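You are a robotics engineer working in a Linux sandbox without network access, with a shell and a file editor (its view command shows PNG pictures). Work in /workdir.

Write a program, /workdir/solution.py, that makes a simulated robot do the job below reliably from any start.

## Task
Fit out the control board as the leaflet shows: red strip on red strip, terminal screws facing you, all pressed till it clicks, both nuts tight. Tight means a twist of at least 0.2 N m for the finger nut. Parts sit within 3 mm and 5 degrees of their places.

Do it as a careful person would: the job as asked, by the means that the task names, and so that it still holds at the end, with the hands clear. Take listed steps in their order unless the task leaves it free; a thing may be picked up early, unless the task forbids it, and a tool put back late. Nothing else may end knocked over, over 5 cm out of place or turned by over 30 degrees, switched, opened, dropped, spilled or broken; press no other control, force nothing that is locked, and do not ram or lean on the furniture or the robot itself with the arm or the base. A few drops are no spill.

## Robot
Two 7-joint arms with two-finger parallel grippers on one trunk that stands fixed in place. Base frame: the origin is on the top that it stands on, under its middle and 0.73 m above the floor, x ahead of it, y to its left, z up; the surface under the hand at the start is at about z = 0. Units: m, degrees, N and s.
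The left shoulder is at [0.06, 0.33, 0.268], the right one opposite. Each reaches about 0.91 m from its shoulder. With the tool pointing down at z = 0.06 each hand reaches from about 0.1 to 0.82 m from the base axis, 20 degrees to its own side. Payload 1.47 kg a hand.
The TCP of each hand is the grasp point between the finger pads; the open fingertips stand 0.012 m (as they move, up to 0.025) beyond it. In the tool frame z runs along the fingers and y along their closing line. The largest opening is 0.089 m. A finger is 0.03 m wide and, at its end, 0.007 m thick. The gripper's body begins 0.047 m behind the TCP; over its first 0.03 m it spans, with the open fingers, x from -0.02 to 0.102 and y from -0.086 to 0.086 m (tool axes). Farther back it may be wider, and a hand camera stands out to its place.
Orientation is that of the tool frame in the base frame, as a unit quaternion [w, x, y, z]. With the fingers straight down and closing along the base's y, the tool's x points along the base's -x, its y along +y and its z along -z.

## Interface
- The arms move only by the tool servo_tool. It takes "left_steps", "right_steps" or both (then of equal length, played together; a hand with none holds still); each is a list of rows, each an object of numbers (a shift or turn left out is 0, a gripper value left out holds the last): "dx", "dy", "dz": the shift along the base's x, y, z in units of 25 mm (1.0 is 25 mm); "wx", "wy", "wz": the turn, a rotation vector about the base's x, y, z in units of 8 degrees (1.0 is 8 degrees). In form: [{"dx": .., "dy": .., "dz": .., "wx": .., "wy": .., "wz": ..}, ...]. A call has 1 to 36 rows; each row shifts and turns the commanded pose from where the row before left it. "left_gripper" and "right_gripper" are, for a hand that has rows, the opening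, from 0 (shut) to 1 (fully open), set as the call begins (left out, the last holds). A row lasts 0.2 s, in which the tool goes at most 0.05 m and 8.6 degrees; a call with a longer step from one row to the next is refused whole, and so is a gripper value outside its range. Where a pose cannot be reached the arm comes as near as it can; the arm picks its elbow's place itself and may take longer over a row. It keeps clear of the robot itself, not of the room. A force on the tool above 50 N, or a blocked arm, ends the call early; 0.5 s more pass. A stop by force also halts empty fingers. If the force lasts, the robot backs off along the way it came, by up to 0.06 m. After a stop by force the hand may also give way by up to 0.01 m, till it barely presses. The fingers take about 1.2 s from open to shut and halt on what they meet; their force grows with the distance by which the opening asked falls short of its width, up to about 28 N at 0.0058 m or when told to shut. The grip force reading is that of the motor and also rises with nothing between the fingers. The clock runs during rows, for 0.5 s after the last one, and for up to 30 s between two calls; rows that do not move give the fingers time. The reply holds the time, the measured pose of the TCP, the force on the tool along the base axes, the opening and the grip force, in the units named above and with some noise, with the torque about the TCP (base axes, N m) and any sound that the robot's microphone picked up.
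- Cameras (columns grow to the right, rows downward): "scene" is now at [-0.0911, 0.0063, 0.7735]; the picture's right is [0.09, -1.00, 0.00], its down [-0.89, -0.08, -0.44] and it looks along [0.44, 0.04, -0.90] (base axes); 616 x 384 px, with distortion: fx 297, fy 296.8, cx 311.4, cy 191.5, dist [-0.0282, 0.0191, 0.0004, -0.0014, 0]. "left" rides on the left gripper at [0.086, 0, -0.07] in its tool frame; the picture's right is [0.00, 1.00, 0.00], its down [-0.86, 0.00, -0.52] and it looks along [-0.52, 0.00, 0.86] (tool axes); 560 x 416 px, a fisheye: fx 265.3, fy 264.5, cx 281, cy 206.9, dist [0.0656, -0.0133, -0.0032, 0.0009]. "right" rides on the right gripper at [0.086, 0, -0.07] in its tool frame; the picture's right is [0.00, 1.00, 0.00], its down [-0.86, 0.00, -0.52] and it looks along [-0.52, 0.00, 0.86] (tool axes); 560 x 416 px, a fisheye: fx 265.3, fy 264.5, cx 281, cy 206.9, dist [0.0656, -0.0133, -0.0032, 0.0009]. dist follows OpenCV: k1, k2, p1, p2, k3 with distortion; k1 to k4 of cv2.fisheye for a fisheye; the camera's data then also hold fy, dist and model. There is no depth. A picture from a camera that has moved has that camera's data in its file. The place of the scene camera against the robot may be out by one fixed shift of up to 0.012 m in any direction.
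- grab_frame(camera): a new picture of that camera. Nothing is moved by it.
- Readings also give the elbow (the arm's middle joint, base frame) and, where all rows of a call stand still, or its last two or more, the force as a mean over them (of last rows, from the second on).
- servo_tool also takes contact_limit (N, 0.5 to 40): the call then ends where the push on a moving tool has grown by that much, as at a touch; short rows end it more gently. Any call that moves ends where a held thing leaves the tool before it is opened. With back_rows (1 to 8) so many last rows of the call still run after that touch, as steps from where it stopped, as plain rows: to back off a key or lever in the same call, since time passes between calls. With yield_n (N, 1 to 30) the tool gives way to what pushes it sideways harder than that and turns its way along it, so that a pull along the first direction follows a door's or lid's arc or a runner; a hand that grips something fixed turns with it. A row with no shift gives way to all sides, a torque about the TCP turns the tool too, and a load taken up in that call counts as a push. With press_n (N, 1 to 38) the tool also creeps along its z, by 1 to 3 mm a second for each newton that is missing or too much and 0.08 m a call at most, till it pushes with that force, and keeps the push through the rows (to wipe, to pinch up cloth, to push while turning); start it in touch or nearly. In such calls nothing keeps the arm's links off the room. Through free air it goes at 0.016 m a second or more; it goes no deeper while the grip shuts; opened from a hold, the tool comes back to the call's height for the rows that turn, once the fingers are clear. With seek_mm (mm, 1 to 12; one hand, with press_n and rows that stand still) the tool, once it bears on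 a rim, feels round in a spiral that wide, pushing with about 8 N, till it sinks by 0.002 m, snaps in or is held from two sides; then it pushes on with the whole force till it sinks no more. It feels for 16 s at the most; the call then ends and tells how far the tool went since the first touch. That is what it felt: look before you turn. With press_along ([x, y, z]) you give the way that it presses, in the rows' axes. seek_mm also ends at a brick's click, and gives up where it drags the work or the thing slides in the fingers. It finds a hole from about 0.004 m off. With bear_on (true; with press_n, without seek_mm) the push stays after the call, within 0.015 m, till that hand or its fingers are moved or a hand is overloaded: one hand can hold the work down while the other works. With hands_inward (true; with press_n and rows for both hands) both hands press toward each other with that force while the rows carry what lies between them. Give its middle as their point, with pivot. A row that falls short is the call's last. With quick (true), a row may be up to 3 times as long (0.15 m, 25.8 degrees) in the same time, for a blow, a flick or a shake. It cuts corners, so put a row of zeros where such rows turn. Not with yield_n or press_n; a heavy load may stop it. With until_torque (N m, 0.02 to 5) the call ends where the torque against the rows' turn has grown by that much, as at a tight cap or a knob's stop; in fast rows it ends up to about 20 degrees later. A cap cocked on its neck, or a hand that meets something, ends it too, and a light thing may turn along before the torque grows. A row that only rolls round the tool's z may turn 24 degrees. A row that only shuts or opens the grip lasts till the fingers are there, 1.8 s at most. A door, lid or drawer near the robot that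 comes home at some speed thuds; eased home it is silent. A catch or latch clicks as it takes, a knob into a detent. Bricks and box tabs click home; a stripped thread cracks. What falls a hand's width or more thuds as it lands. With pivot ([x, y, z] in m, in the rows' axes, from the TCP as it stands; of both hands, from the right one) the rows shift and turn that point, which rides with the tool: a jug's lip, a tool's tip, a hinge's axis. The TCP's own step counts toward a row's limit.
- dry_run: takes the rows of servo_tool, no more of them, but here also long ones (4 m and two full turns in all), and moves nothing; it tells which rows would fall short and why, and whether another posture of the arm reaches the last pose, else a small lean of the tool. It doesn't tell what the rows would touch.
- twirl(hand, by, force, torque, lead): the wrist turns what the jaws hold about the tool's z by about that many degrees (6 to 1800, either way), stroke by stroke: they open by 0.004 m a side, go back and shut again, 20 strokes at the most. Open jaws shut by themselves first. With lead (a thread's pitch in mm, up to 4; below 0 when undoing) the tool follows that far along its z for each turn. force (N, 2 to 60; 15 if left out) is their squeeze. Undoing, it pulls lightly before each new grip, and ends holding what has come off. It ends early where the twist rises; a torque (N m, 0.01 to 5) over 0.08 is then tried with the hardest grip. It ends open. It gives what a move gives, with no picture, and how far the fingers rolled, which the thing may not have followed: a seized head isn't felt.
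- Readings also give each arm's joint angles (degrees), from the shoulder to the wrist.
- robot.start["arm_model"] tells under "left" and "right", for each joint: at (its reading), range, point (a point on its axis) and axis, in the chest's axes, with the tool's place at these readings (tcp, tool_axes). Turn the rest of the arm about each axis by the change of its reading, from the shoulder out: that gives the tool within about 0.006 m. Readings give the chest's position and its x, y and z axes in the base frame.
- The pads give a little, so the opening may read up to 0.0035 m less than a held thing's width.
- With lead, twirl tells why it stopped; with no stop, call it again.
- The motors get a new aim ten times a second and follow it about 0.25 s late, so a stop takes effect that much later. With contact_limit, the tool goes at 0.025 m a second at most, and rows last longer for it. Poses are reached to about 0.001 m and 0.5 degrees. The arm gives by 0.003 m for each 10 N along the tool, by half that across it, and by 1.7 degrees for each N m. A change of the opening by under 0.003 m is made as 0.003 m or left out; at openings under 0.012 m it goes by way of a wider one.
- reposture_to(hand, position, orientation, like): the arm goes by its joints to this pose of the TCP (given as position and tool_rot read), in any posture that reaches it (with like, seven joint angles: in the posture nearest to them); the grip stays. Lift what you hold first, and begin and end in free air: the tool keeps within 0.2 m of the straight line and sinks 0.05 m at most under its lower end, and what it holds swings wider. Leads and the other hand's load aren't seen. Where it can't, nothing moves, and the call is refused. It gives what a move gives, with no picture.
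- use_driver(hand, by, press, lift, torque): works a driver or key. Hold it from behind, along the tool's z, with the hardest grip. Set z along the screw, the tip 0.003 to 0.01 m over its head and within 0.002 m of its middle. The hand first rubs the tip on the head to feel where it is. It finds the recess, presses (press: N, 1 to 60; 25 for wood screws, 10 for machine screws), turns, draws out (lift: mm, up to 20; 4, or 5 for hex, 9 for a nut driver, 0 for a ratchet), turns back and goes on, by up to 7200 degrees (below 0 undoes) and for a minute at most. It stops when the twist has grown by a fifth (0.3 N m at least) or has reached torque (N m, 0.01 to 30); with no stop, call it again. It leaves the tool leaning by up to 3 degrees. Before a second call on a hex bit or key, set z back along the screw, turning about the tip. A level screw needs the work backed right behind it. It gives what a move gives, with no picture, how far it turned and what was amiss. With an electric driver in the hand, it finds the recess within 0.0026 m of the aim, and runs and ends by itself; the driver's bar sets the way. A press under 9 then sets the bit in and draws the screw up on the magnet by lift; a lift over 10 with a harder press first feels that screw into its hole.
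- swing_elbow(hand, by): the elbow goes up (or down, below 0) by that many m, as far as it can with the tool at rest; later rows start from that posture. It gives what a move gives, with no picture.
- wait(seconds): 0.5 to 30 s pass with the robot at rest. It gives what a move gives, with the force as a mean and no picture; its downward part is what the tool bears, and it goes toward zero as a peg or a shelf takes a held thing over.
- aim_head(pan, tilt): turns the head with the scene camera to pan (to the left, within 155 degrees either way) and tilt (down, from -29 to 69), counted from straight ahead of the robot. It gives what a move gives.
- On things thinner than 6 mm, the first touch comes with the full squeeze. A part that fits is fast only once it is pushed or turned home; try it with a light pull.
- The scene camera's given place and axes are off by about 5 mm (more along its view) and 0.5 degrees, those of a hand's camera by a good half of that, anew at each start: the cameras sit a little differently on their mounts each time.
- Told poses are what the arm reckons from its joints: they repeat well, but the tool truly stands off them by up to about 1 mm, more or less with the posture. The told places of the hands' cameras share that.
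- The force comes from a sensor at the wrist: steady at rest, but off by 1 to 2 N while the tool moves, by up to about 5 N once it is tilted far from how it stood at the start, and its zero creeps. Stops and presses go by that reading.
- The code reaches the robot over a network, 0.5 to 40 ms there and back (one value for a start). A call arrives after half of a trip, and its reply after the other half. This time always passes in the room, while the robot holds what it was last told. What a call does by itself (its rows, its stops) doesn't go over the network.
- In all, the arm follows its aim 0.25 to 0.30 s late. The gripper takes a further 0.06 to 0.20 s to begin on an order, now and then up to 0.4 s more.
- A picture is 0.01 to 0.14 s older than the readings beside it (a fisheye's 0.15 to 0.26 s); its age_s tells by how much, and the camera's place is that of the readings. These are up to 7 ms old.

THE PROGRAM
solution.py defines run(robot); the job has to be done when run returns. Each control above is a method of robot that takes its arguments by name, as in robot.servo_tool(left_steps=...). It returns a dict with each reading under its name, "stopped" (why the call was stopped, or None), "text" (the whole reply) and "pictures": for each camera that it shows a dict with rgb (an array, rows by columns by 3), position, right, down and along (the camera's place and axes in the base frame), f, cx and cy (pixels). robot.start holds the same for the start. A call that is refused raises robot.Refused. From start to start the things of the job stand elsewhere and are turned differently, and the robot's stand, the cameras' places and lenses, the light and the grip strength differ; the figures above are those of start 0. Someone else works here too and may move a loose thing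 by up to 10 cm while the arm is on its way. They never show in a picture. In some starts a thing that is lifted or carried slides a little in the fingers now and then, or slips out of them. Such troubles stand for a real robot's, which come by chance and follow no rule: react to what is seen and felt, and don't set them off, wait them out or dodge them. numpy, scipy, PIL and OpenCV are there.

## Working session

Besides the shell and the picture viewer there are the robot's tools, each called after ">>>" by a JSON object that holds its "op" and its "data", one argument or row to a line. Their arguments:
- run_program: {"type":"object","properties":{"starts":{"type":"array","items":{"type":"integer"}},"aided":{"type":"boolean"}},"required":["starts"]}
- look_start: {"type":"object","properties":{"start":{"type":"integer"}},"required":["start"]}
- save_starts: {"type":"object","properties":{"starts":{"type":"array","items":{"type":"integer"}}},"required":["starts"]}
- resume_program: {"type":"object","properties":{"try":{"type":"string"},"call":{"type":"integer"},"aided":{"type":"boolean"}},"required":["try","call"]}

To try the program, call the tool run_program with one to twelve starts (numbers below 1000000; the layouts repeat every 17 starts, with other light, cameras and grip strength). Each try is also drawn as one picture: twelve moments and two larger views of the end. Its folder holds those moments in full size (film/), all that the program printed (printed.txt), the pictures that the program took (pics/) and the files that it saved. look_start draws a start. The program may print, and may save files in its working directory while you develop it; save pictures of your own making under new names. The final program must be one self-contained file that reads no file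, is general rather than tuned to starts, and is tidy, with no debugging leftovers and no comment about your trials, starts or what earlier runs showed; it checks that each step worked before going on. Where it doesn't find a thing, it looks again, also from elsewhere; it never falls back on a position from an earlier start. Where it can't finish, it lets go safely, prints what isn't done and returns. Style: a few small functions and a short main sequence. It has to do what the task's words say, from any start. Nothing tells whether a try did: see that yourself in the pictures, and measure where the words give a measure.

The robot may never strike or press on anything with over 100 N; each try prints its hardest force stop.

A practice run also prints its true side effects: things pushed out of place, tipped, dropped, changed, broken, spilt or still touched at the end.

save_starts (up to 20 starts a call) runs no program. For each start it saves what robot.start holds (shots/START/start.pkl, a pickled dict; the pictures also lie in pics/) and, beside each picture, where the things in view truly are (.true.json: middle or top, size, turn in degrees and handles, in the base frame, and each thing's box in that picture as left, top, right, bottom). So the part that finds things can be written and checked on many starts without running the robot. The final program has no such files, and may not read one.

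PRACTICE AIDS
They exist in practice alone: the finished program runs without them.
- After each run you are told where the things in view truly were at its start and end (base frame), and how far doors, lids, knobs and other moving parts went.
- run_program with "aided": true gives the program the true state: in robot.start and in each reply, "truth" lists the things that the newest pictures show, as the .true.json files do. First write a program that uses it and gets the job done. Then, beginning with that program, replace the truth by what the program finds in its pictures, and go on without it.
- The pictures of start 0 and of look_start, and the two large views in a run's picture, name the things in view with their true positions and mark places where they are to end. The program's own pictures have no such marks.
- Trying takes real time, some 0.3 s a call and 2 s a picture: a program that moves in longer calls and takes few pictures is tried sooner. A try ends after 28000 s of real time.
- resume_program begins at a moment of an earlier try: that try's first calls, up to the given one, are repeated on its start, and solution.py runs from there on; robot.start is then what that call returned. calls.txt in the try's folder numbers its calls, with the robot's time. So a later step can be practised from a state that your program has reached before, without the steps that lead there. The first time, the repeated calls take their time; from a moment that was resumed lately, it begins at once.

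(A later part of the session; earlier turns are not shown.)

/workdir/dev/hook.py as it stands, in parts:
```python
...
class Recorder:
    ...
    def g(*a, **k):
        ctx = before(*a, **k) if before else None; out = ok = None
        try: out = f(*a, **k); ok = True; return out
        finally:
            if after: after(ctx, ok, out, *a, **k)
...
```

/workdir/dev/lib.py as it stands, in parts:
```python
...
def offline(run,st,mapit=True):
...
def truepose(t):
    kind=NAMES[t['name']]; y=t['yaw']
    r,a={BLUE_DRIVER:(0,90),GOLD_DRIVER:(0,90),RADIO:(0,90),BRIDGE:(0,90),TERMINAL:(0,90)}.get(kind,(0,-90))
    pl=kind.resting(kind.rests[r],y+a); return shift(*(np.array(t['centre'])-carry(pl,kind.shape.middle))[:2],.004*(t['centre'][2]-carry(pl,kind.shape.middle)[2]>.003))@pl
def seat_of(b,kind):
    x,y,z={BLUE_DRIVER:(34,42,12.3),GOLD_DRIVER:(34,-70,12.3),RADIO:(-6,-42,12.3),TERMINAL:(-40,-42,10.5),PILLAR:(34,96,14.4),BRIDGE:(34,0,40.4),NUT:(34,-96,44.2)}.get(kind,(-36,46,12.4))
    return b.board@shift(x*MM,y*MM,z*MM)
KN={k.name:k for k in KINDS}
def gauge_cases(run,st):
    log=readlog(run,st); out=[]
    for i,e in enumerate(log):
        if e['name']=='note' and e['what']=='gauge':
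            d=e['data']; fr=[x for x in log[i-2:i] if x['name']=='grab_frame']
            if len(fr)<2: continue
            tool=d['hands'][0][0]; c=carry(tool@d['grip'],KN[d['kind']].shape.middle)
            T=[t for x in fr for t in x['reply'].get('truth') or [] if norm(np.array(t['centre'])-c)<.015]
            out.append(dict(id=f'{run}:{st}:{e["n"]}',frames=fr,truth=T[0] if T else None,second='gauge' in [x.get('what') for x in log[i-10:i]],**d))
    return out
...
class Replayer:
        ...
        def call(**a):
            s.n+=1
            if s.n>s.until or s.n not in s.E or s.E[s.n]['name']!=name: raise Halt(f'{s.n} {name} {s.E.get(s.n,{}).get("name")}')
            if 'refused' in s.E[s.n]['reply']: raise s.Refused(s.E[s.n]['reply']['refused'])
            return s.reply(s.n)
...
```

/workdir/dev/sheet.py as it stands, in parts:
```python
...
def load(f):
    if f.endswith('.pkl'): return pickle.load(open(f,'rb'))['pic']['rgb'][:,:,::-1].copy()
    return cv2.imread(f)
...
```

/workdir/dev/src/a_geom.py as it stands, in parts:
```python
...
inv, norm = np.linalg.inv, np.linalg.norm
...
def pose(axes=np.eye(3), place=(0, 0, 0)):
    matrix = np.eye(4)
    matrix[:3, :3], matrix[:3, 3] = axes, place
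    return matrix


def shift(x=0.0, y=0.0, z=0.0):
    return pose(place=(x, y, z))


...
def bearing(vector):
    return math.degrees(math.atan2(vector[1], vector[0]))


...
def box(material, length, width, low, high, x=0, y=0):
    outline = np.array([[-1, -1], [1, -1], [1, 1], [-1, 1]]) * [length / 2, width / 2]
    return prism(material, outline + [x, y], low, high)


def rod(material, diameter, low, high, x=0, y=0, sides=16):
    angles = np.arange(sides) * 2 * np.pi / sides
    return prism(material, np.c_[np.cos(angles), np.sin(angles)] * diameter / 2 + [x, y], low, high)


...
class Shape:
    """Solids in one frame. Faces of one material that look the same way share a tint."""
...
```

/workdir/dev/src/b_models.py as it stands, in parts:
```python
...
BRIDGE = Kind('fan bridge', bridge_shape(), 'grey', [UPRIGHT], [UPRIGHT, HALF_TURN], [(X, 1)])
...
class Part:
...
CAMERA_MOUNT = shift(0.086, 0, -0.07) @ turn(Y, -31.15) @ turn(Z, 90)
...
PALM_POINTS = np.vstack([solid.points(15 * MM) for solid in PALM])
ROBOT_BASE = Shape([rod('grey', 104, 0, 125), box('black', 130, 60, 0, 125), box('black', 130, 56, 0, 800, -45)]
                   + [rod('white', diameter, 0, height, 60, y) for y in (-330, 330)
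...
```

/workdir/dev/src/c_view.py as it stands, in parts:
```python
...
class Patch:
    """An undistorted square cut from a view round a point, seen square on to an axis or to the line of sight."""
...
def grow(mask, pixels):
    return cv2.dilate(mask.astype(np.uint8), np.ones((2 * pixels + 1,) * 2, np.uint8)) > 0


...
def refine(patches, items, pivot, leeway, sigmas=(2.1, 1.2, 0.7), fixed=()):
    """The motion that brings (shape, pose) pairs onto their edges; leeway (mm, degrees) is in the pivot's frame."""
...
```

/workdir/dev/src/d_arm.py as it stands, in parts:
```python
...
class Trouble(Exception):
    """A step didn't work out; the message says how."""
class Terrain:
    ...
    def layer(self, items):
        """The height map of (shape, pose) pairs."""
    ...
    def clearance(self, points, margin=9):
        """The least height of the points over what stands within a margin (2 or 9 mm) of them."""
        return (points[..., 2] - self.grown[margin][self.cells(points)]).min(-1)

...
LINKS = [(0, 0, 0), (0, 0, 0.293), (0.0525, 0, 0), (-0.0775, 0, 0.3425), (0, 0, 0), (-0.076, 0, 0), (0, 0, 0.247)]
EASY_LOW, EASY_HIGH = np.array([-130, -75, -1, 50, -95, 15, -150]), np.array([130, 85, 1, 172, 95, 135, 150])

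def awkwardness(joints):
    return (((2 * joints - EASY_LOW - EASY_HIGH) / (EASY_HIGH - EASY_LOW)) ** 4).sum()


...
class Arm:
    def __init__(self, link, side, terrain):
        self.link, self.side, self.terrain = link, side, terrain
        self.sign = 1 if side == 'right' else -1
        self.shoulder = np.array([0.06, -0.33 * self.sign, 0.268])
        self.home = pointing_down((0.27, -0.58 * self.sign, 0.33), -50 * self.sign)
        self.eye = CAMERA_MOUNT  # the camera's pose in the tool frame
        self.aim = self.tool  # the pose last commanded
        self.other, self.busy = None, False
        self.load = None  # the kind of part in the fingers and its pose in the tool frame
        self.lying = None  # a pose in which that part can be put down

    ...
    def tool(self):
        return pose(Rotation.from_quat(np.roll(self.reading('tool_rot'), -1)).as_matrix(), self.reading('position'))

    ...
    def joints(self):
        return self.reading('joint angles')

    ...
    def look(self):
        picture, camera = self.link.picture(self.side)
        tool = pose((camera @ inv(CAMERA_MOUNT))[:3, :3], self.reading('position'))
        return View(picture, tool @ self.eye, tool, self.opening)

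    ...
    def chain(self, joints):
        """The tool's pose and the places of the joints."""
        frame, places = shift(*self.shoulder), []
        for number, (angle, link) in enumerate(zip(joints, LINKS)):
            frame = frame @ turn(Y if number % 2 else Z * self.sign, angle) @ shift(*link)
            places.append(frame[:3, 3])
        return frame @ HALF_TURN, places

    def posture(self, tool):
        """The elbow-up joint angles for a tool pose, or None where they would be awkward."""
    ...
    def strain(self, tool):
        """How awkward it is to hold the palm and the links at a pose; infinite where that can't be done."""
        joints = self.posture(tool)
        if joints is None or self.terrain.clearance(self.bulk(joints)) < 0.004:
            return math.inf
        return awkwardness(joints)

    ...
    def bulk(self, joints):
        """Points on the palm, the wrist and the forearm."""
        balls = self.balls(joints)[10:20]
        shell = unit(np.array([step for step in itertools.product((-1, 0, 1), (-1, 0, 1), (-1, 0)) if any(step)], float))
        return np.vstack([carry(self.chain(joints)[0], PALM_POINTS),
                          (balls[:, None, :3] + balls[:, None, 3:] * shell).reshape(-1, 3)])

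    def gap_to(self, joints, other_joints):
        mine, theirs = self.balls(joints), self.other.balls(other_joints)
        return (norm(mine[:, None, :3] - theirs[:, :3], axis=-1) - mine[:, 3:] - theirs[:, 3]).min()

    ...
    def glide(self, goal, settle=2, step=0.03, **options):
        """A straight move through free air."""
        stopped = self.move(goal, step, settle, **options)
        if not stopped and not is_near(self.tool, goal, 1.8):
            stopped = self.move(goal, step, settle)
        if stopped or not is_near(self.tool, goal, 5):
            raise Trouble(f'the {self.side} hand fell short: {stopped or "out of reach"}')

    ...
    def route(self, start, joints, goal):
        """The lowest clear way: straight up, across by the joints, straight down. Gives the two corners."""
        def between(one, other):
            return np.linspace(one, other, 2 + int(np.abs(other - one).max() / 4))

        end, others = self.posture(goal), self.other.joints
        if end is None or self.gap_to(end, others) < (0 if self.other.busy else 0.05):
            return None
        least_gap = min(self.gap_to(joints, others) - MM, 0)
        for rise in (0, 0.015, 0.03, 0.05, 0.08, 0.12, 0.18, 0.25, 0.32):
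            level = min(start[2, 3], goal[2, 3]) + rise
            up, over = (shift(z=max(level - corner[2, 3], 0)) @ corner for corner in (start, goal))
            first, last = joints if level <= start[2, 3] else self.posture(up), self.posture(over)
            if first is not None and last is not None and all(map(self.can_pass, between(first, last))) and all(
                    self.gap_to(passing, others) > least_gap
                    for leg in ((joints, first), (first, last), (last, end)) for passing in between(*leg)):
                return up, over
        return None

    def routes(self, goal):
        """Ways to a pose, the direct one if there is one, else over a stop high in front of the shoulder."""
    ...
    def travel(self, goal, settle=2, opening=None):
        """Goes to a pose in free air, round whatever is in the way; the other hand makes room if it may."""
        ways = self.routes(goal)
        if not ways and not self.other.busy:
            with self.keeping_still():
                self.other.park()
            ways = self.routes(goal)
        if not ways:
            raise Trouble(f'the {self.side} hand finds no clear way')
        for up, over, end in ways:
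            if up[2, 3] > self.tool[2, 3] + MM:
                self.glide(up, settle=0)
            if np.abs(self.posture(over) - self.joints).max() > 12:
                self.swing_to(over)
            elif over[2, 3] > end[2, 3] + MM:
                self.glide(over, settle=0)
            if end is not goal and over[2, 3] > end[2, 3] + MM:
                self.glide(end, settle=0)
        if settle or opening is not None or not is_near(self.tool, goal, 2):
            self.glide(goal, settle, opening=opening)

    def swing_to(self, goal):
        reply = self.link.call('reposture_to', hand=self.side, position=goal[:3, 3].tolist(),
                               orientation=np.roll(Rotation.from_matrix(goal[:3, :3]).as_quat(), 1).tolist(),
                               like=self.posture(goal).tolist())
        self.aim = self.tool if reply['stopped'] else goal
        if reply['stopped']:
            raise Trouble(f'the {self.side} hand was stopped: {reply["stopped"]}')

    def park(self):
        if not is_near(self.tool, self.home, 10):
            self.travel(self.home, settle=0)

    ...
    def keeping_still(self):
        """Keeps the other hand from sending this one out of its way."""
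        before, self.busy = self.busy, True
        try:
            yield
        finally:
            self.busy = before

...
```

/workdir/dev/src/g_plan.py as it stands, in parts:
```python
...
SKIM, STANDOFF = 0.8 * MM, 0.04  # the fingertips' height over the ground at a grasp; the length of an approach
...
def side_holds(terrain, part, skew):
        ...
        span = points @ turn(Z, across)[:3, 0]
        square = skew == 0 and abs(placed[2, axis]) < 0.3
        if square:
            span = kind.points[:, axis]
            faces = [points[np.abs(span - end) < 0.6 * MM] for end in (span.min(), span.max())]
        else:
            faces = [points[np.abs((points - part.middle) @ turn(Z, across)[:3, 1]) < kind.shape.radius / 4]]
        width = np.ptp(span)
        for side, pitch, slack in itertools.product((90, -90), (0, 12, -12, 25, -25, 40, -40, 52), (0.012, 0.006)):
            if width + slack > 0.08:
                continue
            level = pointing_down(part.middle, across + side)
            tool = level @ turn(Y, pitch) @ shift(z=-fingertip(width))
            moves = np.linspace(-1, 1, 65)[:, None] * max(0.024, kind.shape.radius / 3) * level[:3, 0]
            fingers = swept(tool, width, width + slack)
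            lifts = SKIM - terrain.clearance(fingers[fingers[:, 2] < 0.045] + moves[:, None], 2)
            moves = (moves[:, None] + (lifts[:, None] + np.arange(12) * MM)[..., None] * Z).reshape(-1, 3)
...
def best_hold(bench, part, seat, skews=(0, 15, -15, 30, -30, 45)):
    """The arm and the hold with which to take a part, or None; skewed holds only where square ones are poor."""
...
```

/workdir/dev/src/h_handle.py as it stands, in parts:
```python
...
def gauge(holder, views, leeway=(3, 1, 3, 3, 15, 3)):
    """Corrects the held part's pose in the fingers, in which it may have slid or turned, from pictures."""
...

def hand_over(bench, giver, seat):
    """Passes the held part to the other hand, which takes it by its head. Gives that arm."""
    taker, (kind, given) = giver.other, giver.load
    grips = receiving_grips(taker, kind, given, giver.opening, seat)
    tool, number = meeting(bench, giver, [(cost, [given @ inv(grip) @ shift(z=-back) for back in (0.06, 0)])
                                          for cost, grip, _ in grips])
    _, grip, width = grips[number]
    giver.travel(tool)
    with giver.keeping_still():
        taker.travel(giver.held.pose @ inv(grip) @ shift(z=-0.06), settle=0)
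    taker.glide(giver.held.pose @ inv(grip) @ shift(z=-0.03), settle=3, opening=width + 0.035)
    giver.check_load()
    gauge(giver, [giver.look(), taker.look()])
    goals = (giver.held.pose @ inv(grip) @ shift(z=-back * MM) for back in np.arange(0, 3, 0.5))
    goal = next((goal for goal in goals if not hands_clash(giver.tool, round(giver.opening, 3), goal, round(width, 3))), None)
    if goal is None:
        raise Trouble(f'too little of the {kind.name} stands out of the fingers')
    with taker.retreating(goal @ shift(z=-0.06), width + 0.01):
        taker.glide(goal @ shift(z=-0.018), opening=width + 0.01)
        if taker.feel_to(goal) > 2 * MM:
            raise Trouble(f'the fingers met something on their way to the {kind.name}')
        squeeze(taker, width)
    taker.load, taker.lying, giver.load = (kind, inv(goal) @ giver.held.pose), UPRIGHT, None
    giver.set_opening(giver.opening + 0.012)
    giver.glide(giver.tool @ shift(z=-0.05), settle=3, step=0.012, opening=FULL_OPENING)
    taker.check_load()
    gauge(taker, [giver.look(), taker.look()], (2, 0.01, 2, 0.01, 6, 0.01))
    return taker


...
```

View /workdir/v/t1.png

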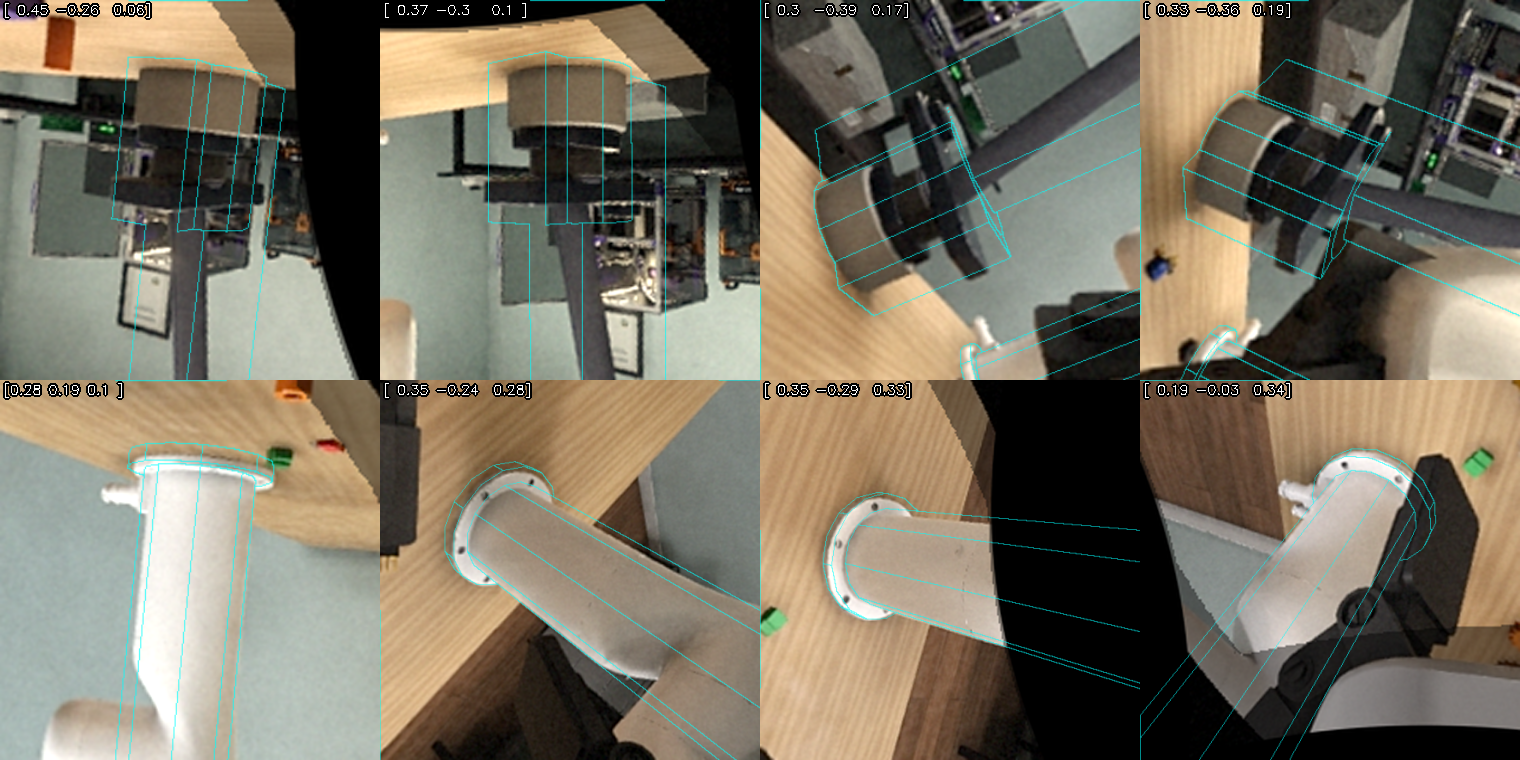

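```bash
cd /workdir/dev; cat > ed.py <<'E'
def sub(f,a,b):
    f='/workdir/dev/src/'+f; s=open(f).read(); assert s.count(a)==1,(f,a,s.count(a)); open(f,'w').write(s.replace(a,b))
def between(f,a,z,b):
    """replace from the start of a up to (not including) z"""
    f='/workdir/dev/src/'+f; s=open(f).read(); assert s.count(a)==1,(f,a,s.count(a)); i=s.index(a); j=s.index(z,i+1) if z else len(s); open(f,'w').write(s[:i]+b+s[j:])
E
python - <<'E'
from ed import *
between('b_models.py','ROBOT_BASE =',None,'''ROBOT_BASE = Shape([rod('grey', 104, 0, 112), box('black', 136, 60, 0, 112)]
                   + [box('black', 130, 44, 0, 280 + 175 * step, -40 - 22 * step) for step in range(4)]
                   + [rod('white', diameter, 0, height, 60, y) for y in (-330, 330)
                      for diameter, height in ((128, 12), (94, 360))])
''')
sub('d_arm.py','''np.array([-130, -75, -1, 50, -95, 15, -150]), np.array([130, 85, 1, 172, 95, 135, 150])''','''np.array([-130, -75, -1, 50, -110, 15, -168]), np.array([130, 85, 1, 176, 110, 135, 168])''')
sub('d_arm.py','''** 4).sum()''','''** 4).sum() * 1.3 + max(joints[0] - 55, 0) / 15''')
sub('d_arm.py','''        balls = self.balls(joints)[10:20]
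''','''        balls = self.balls(joints)[10:20]
        balls = balls[norm((balls[:, :3] - self.shoulder)[:, :2], axis=1) > 0.14]
''')
sub('d_arm.py','''        if joints is None or self.terrain.clearance(self.bulk(joints)) < 0.004:
''','''        if (joints is None or self.terrain.clearance(self.bulk(joints)) < 0.004
                or self.gap_to(joints, self.other.parked) < 0.005):
''')
sub('d_arm.py','''        self.eye = CAMERA_MOUNT ''','''        self.parked = self.posture(self.home)
        self.eye = CAMERA_MOUNT ''')
sub('d_arm.py','''self.gap_to(end, others) < (0 if self.other.busy else 0.05):''','''self.gap_to(end, others) < 0:''')
between('d_arm.py','''        ways = self.routes(goal)
        if not ways and not''','''        if not ways:
            raise''','''        ways = self.routes(goal)
        if not self.other.busy and (not ways or self.gap_to(self.posture(goal), self.other.joints) < 0.06):
            with self.keeping_still(), contextlib.suppress(Trouble):
                self.other.park()
            ways = self.routes(goal)
''')
sub('d_arm.py','''                self.swing_to(over)''','''                self.swing_to(over, self.posture(over))''')
between('d_arm.py','    def swing_to','    def park','''    def swing_to(self, goal, joints):
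        """Goes by the joints, in legs that keep near a straight line; in short straight lines where that is refused."""
        path = np.linspace(self.joints, joints, 2 + int(np.abs(joints - self.joints).max() / 8))
        poses = np.array([self.chain(posture)[0] for posture in path])
        places, middle = poses[:, :3, 3], len(path) // 2
        if (norm(places - np.linspace(*places[[0, -1]], len(path)), axis=1).max() > 0.18
                or places[:, 2].min() < places[[0, -1], 2].min() - 0.04):
            self.swing_to(poses[middle], path[middle])
            return self.swing_to(goal, joints)
        try:
            stopped = self.link.call('reposture_to', hand=self.side, position=goal[:3, 3].tolist(), like=joints.tolist(),
                                     orientation=np.roll(Rotation.from_matrix(goal[:3, :3]).as_quat(), 1).tolist())['stopped']
        except Trouble:
            for stop in (*poses[1:-1], goal):
                self.glide(stop, settle=0)
        else:
            self.aim = self.tool if stopped else goal
            if stopped:
                raise Trouble(f'the {self.side} hand was stopped: {stopped}')

''')
sub('g_plan.py','(0, 12, -12, 25, -25, 40, -40, 52)','(0, 12, -12, 25, -22, -31, 40, 52)')
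between('h_handle.py','def gauge','def hand_over','''def gauge(holder, views, leeway):
    """Corrects the held part's pose in the fingers, in which it may have slid or turned, from pictures."""
    part, hands = holder.held, [arm.fingers for arm in (holder, holder.other)]
    patches = [Patch(view, part.middle, part.kind.shape.radius * 1.6, past_fingers=False) for view in views]
    motion, _ = refine(patches, [part.item], pose(holder.tool[:3, :3], part.middle), leeway, (3.2, 2.1, 1.2, 0.7), hands)
    holder.load = part.kind, inv(holder.tool) @ motion @ part.pose


''')
sub('h_handle.py','gauge(giver, [giver.look(), taker.look()])','gauge(giver, [giver.look(), taker.look()], (3, 1, 3, 1, 8, 1))')
sub('h_handle.py','(2, 0.01, 2, 0.01, 6, 0.01)','(2, 0, 2, 0, 1, 0)')
E
cat > t_m2.py <<'E'
from lib import *
H=[x for k in (0,1) for x in pickle.load(open(f'/workdir/v/hyp{k}.pkl','rb'))]
CASES=[(8,3,(.097,-.021)),(8,12,(.056,-.428)),(9,4,(.074,.048)),(9,9,(.093,.162))]
for run,st,xy in CASES:
    b=offline(run,st)
    parts=[Part(KN[x['true']],max([g for g in x['G'] if g['kind']==x['true']],key=lambda g:g['s2']+.1*g['g'])['pose']) for x in H if x['st']==st]+[Part(BRIDGE,truepose(t)) for t in b.truth if t['name']=='fan bridge']
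    p=min(parts,key=lambda p:norm(p.middle[:2]-xy)); b.terrain.loose&=~grow(b.terrain.layer([p.item])>0,4)
    for k in range(4):
        t=time.time(); o=best_hold(b,p,seat_of(b,p.kind))
        if o is None: print(st,'NONE'); break
        a,h=o; print(st,a.side,h.purpose,f'pitch {math.degrees(math.asin(h.tool[2,0])):.0f} cam {bearing(h.tool[:,0]):.0f}',a.posture(h.tool).round(),round(h.cost,1),'route',bool(a.routes(shift(z=STANDOFF)@h.tool)),round(time.time()-t,1)); b.misses.append(h.tool)
E
export OMP_NUM_THREADS=1 OPENBLAS_NUM_THREADS=1; time python t_m2.py
```

```text
3 right move pitch -22 cam 10 [ 73.   3.   0. 152.  32.  40.  37.] 1.9 route True 0.6
3 right move pitch 40 cam -170 [  63.   13.    0.  142.   38.   58. -156.] 2.4 route True 0.5
3 left move pitch -22 cam -5 [ 74.   8.   0. 145.  33.  40.  41.] 2.9 route True 1.7
3 left move pitch -22 cam -20 [ 74.  11.   0. 141.  26.  45.  33.] 4.4 route True 3.3
12 right move pitch -31 cam -119 [-106.  -19.    0.  175.    8.   55.    6.] 7.2 route True 2.0
12 right move pitch -31 cam -74 [-83. -19.   0. 175.  -6.  55.  -4.] 4.7 route True 2.6
12 right move pitch -31 cam -74 [-83. -19.   0. 175.  -6.  55.  -4.] 4.7 route True 3.3
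12 right move pitch -31 cam -104 [-98. -18.   0. 174.   3.  55.   3.] 8.6 route True 3.2
4 right move pitch -31 cam 52 [ 80.  24.   0. 121.  15.  64.  17.] 9.9 route True 2.7
4 right move pitch 52 cam -128 [  76.   41.    0.  100.   18.   89. -166.] 10.3 route True 2.5
4 left move pitch 52 cam -143 [  51.    3.    0.  165.   80.   53. -165.] 11.2 route True 2.5
4 right move pitch -31 cam 67 [ 83.  25.   0. 118.   9.  67.  10.] 11.3 route True 2.6
9 right fit pitch 0 cam 71 [ 86.  23.   0. 123.   0.  33.  15.] 2.9 route True 0.3
9 right fit pitch 0 cam -109 [  86.   23.    0.  123.    0.   33. -165.] 2.9 route True 0.3
9 right fit pitch 0 cam 71 [ 86.  23.   0. 123.   0.  33.  15.] 2.9 route True 0.3
9 right fit pitch 0 cam -109 [  86.   23.    0.  123.    0.   33. -165.] 2.9 route True 0.3
real	0m37.365s
user	0m36.516s
sys	0m0.464s
```

```bash
cd /workdir/dev; ls; wc -l src/*; cat mk.sh; cat src/a_geom.py src/b_models.py
```

```text
base.py
base2.py
board.json
boardposes.pkl
cal0.pkl
cal0left.pkl
cal0right.pkl
calls.py
cam.py
corr.pkl
corr0.npy
corr0left.npy
corr0right.npy
e1.py
e2.py
e3.py
e4.py
ed.py
f_board.py
f_board2.py
f_cal.py
f_parts.py
gs.py
h.py
hook.py
kin.py
lib.py
mk.sh
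mv.py
old
refusals.py
sheet.py
slides.py
src
t1.py
t2.py
t3.py
t_a.py
t_b.py
t_ba.py
t_c.py
t_d.py
t_e.py
t_f.py
t_fing.py
t_g.py
t_h.py
t_ho.py
t_i.py
t_j.py
t_k.py
t_kin.py
t_l.py
t_m.py
t_m2.py
t_n.py
t_nut.py
t_o.py
t_p.py
t_q.py
t_r.py
t_s.py
t_top.py
x1.py
x2.py
x3.py
x4.py
x5.py
x6.py
  129 src/a_geom.py
  193 src/b_models.py
  260 src/c_view.py
  352 src/d_arm.py
  173 src/e_bench.py
  115 src/f_find.py
  125 src/g_plan.py
  169 src/h_handle.py
  133 src/i_fit.py
   39 src/j_main.py
 1688 total
#!/bin/bash
# usage: mk.sh [extra dev files]
cd /workdir/dev; cat src/*.py "$@" > ../solution.py
import contextlib
import functools
import itertools
import math
from dataclasses import dataclass

import cv2
import numpy as np
from scipy.spatial.transform import Rotation

MM = 0.001
X, Y, Z = np.eye(3)
inv, norm = np.linalg.inv, np.linalg.norm


# ---------------------------------------------------------------- poses (4 x 4 matrices)

def pose(axes=np.eye(3), place=(0, 0, 0)):
    matrix = np.eye(4)
    matrix[:3, :3], matrix[:3, 3] = axes, place
    return matrix


def shift(x=0.0, y=0.0, z=0.0):
    return pose(place=(x, y, z))


def turn(axis, degrees):
    return pose(cv2.Rodrigues(math.radians(degrees) * axis)[0])


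def nudge(six):
    """Pose from a shift (mm) and a rotation vector (degrees)."""
    return pose(cv2.Rodrigues(np.radians(six[3:]).astype(float))[0], np.asarray(six[:3]) * MM)


def offset(start, end):
    """Shift (mm) and rotation vector (degrees) from one pose to another, in the first one's axes."""
    step = inv(start) @ end
    return np.r_[step[:3, 3] / MM, np.degrees(Rotation.from_matrix(step[:3, :3]).as_rotvec())]


def is_near(one, other, tolerance):
    """Whether two poses differ by less than so many millimetres and degrees."""
    return norm(offset(one, other).reshape(2, 3), axis=1).max() < tolerance


def carry(matrix, points):
    return np.asarray(points) @ matrix[:3, :3].T + matrix[:3, 3]


def about(point, motion):
    """The same motion, with its turn made round a point."""
    return shift(*point) @ motion @ shift(*-np.asarray(point))


def unit(vector):
    return vector / norm(vector, axis=-1, keepdims=True)


def bearing(vector):
    return math.degrees(math.atan2(vector[1], vector[0]))


def wrap(degrees):
    return (degrees + 180) % 360 - 180


def pointing_down(place, camera_side, pitch=0):
    """Tool pose with the fingers down and the camera toward a bearing; a pitch raises the camera."""
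    return shift(*place) @ turn(Z, camera_side + 180) @ turn(Y, 180 + pitch)


# ---------------------------------------------------------------- solid models (sizes in mm)

@dataclass
class Solid:
    """A convex body: its corners, and its faces as rows of outward normal and minus distance."""
    material: str
    corners: np.ndarray
    planes: np.ndarray

    def moved(self, matrix):
        return Solid(self.material, carry(matrix, self.corners), self.planes @ inv(matrix))

    def points(self, spacing):
        """A grid of points over the faces of the solid's bounding box."""
        axes = [np.linspace(low, high, 2 + int((high - low) / spacing))
                for low, high in zip(self.corners.min(0), self.corners.max(0))]
        grid = np.stack(np.meshgrid(*axes), -1).reshape(-1, 3)
        return grid[((grid == grid.min(0)) | (grid == grid.max(0))).any(1)]


def prism(material, outline, low, high):
    outline = np.asarray(outline, float) * MM
    normals = unit(np.cross(np.c_[np.roll(outline, -1, 0) - outline, 0 * outline[:, 0]], Z))
    sides = np.c_[normals, -(normals[:, :2] * outline).sum(1)]
    corners = np.array([[x, y, z * MM] for z in (low, high) for x, y in outline])
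    return Solid(material, corners, np.vstack([sides, [0, 0, 1, -high * MM], [0, 0, -1, low * MM]]))


def box(material, length, width, low, high, x=0, y=0):
    outline = np.array([[-1, -1], [1, -1], [1, 1], [-1, 1]]) * [length / 2, width / 2]
    return prism(material, outline + [x, y], low, high)


def rod(material, diameter, low, high, x=0, y=0, sides=16):
    angles = np.arange(sides) * 2 * np.pi / sides
    return prism(material, np.c_[np.cos(angles), np.sin(angles)] * diameter / 2 + [x, y], low, high)


def walls(material, length, width, wall, low, high, x=0, y=0):
    """The four walls round a rectangular pocket, by their outer size."""
    return ([box(material, length, wall, low, high, x, y + side * (width - wall) / 2) for side in (-1, 1)]
            + [box(material, wall, width, low, high, x + side * (length - wall) / 2, y) for side in (-1, 1)])


class Shape:
    """Solids in one frame. Faces of one material that look the same way share a tint."""

    def __init__(self, solids):
        self.solids = solids
        self.corners = np.vstack([solid.corners for solid in solids])
        self.middle = (self.corners.min(0) + self.corners.max(0)) / 2
        self.radius = norm(self.corners - self.middle, axis=1).max()
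        index = {}
        self.tints = [np.array([index.setdefault((solid.material, *np.round(plane[:3] * 0.9)), len(index))
                                for plane in solid.planes]) for solid in solids]
        self.materials = [key[0] for key in index]


# ---------------------------------------------------------------- the kit
# A part's frame lies in the middle of its foot, with the axes that it has when fitted. The board's
# frame lies under its middle, x away from the robot and y to the left.

PCB_TOP, SOCKET_TOP, RAIL_TOP, STUD_TOP = 10.4, 18.4, 14.4, 52.6
DRIVER_SOCKETS = [(34, y) for y in (70, 42, 14, -14, -42, -70)]
RADIO_SOCKET = (-6, -42)
FUSE_SOCKETS = [(-36, y) for y in (72, 46, 20)]
TERMINAL_SOCKETS = [(-40, y) for y in (-14, -42, -70)]
STUDS = [(34, 96), (34, -96)]


def board_shape():
    def header(x, y, row):
        return (walls('red', 21.8, 4.4, 1.25, PCB_TOP, SOCKET_TOP, x, y + row)
                + walls('black', 21.8, 4.4, 1.25, PCB_TOP, SOCKET_TOP, x, y - row)
                + [box('black', 21.8, 2 * row - 4.4, PCB_TOP, SOCKET_TOP, x, y)])

    solids = [box('purple', 138, 211.5, 0, 6.8), box('pcb', 127, 178, 6.8, PCB_TOP),
              box('metal', 12, 14, PCB_TOP, 15.9, -2.2, 79), *header(*RADIO_SOCKET, 8.89)]
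    for side, stud in zip((1, -1), STUDS):
        solids += [box('purple', 132, 17, 6.8, RAIL_TOP, 0, side * 97.5), box('purple', 2.5, 178, 6.8, 12.5, side * 64.7),
                   rod('metal', 5.4, RAIL_TOP, STUD_TOP, *stud, sides=8)]
    for (x, y), label in zip(DRIVER_SOCKETS, ['blue'] * 4 + ['gold'] * 2):
        solids += [*header(x, y, 6.35), rod('white', 6.7, 16.3, 16.6, 53.9, y, sides=8),
                   box(label, 6.5, 16, PCB_TOP, PCB_TOP + 0.1, 17.3, y)]
    for (x, y), label in zip(FUSE_SOCKETS, ('red', 'blue', 'yellow')):
        solids += [*walls('black', 21, 7.6, 2.2, PCB_TOP, 18.9, x, y),
                   box(label, 8.6, 18.2, PCB_TOP, PCB_TOP + 0.1, -53.9, y)]
    for x, y in TERMINAL_SOCKETS:
        solids += walls('green', 11, 18, 1.6, PCB_TOP, SOCKET_TOP, x, y)
    return Shape(solids)


def tray_shape():
    """The grey plate with empty pockets that lies beside the board."""
    return Shape([box('grey', 89, 145, 0, 4)] + [wall for y in (-50, 0, 50) for wall in (
        walls('grey', 21, 7.6, 2.2, 4, 12, -25, y) + walls('grey', 11, 18, 1.6, 4, 12, 28, y))])


def module_solids(row, material):
    solids = [box(material, 20.2, 2 * row - 2.4, 8.2, 10.3)]
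    for side, strip in ((1, 'red'), (-1, 'black')):
        solids += [box(strip, 20.2, 2.4, 6.1, 10.3, 0, side * row)]
        solids += [box('pin', 0.7, 0.7, 0, 10.6, 2.54 * x, side * row) for x in np.arange(-3.5, 4)]
    return solids


def driver_shape(colour):
    fins = [box(colour, 1.25, 10.1, 12.4, 23, 2.57 * x) for x in np.arange(-2.5, 3)]
    return Shape(module_solids(6.35, 'black') + [box(colour, 14.1, 10.1, 10.3, 12.4)] + fins)


def radio_shape():
    return Shape(module_solids(8.89, 'blue') + [box('metal', 13.3, 12.9, 10.3, 13.6, -2.2)])


def fuse_shape(colour):
    return Shape([box(colour, 18.3, 4, 6.5, 17), box(colour, 19, 5.1, 17, 18.9)]
                 + [box('metal', 5, 0.7, 0, 6.5, x) for x in (-4.6, 4.6)])


def terminal_shape():
    screws = [rod('metal', 4.6, 0, 6.3, -15.3, y, sides=8).moved(turn(Y, 90) @ turn(X, 180)) for y in (-3.9, 3.9)]
    holes = [box('black', 4.4, 4.4, 20.6, 20.7, -0.4, y) for y in (-3.9, 3.9)]
    return Shape([box('green', 12.3, 15, 7.9, 20.6), box('green', 6.7, 14.1, 0, 7.9)] + screws + holes)


def pillar_shape():
    return Shape([rod('orange', 14, 0, 26), rod('hole', 6.9, -0.05, 26.05)])


def nut_shape():
    return Shape([rod('black', 25.7, 5, 13.2), rod('black', 14, 0, 5), rod('hole', 6.4, -0.05, 13.25)])


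def bridge_shape():
    corner = np.array([[22, 100.7], [20.4, 104.4], [16.7, 106]])
    outline = np.vstack([corner, corner[::-1] * [-1, 1], -corner, corner[::-1] * [1, -1]])
    return Shape([prism('grey', outline, 0, 3.8)] + [rod('hole', 7.3, 3.8, 3.9, 0, y) for _, y in STUDS]
                 + [solid for y in (-41, 0, 41)
                    for solid in (box('black', 40.2, 40.2, 3.8, 13.1, 0, y), rod('white', 12.3, 13.1, 13.5, 0, y))])


@dataclass(eq=False)
class Kind:
    name: str
    shape: Shape
    colour: str   # the material by which it is spotted
    rests: list   # the turns from upright in which it lies still, the commonest first
    twins: list   # the turns round its z that leave it as it was
    holds: list   # how it may be held to be fitted: the axis along which the fingers close, the fingertips' height

    def resting(self, rest, yaw=0):
        """Its pose when it lies on z = 0 with its middle over the origin."""
        turned = turn(Z, yaw) @ rest
        return shift(*-carry(turned, self.shape.middle)[:2], -carry(turned, self.shape.corners)[:, 2].min()) @ turned

    def points(self):
        return np.vstack([solid.points(max(MM, self.shape.radius / 35)) for solid in self.shape.solids])

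    def grips(self):
        """Its poses in the tool frame, with the widths there, in which it can be fitted."""
        grips = []
        for (axis, height), side in itertools.product(self.holds, (1, -1)):
            held = self.points[self.points[:, 2] > height * MM] @ axis
            place = axis * (held.max() + held.min()) / 2 + Z * (height * MM + fingertip(np.ptp(held)))
            grips.append((inv(pose(np.c_[side * np.cross(Z, axis), side * axis, -Z], place)), np.ptp(held)))
        return grips


UPRIGHT, OVERTURNED, HALF_TURN = pose(), turn(X, 180), turn(Z, 180)
ROUND = [turn(Z, angle) for angle in range(0, 360, 30)]
BOARD, TRAY = board_shape(), tray_shape()
BLUE_DRIVER, GOLD_DRIVER = (
    Kind(f'{colour} driver', driver_shape(colour), colour,
         [turn(X, 102), turn(X, -102), UPRIGHT, OVERTURNED, turn(Y, 103), turn(Y, -103)], [UPRIGHT], [(Y, 13)])
    for colour in ('blue', 'gold'))
RADIO = Kind('radio module', radio_shape(), 'blue',
             [UPRIGHT, OVERTURNED, turn(X, 80), turn(X, -80), turn(Y, 80), turn(Y, -80)], [UPRIGHT],
             [(X, 7), (Y, 7), (X, 11), (Y, 11)])
FUSES = [Kind(f'{amps} A fuse', fuse_shape(colour), colour, [turn(X, 88), turn(Y, 88), OVERTURNED],
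              [UPRIGHT, HALF_TURN], [(Y, 13)]) for amps, colour in ((10, 'red'), (15, 'blue'), (20, 'yellow'))]
TERMINAL = Kind('terminal block', terminal_shape(), 'green',
                [turn(Y, -90), turn(Y, 90), turn(X, 90), turn(X, -90), UPRIGHT, OVERTURNED], [UPRIGHT],
                [(X, 14), (Y, 14)])
PILLAR = Kind('pillar', pillar_shape(), 'orange', [UPRIGHT, turn(X, 90)], ROUND, [(X, 14)])
BRIDGE = Kind('fan bridge', bridge_shape(), 'grey', [UPRIGHT], [UPRIGHT, HALF_TURN], [(X, 1)])
NUT = Kind('finger nut', nut_shape(), 'black', [UPRIGHT, OVERTURNED, turn(X, 90), turn(X, 40)], ROUND,
           [(X, 4), (X, 9.5)])
KINDS = [BLUE_DRIVER, GOLD_DRIVER, RADIO, *FUSES, TERMINAL, PILLAR, BRIDGE, NUT]


@dataclass(eq=False)
class Part:
    kind: Kind
    pose: np.ndarray

    @property
    def middle(self):
        return carry(self.pose, self.kind.shape.middle)

    @property
    def item(self):
        return self.kind.shape, self.pose


# ---------------------------------------------------------------- the gripper (tool frame)

FULL_OPENING = 0.0888
CAMERA_MOUNT = shift(0.086, 0, -0.07) @ turn(Y, -31.15) @ turn(Z, 90)
PALM = [box('white', 50, 130, -70, -47), box('white', 76, 130, -140, -70), box('black', 65, 50, -110, -47, 72),
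        box('black', 40, 50, -130, -72, -50), box('white', 90, 90, -300, -140)]


def fingertip(opening):
    """How far the fingertips stand beyond the TCP; they swing forward as they shut."""
    return math.sqrt(0.055 ** 2 - (opening / 2 - 0.00894) ** 2) - 0.03004


@functools.lru_cache(maxsize=64)
def finger_shape(opening):
    end, gap = fingertip(opening) / MM, opening / MM / 2
    return Shape([box('black', width, outer - inner, end - back, end - front, 0, side * (gap + (inner + outer) / 2))
                  for side in (-1, 1) for width, inner, outer, front, back in (
                      (30, 0, 6.6, 0, 36), (15, 2, 12.6, 11, 42), (24, 4, 21, 37, 60), (22, 15, 45, 48, 65))])


@functools.lru_cache(maxsize=64)
def finger_points(opening):
    return np.vstack([solid.points(2.5 * MM) for solid in finger_shape(opening).solids])


def hands_clash(one, one_opening, other, other_opening):
    """Whether two grippers at these poses would touch."""
    for (tool, opening), (facing, width) in itertools.permutations([(one, one_opening), (other, other_opening)]):
        fingers, palm = (carry(inv(tool) @ facing, points) for points in (finger_points(width), PALM_POINTS))
        for solids, points, margin in ((finger_shape(opening).solids, fingers, 0.3 * MM),
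                                       (PALM, np.vstack([fingers, palm]), 6 * MM)):
            if any(((points @ solid.planes[:, :3].T + solid.planes[:, 3]).max(1) < margin).any() for solid in solids):
                return True
    return False


PALM_POINTS = np.vstack([solid.points(15 * MM) for solid in PALM])
ROBOT_BASE = Shape([rod('grey', 104, 0, 112), box('black', 136, 60, 0, 112)]
                   + [box('black', 130, 44, 0, 280 + 175 * step, -40 - 22 * step) for step in range(4)]
                   + [rod('white', diameter, 0, height, 60, y) for y in (-330, 330)
                      for diameter, height in ((128, 12), (94, 360))])
```

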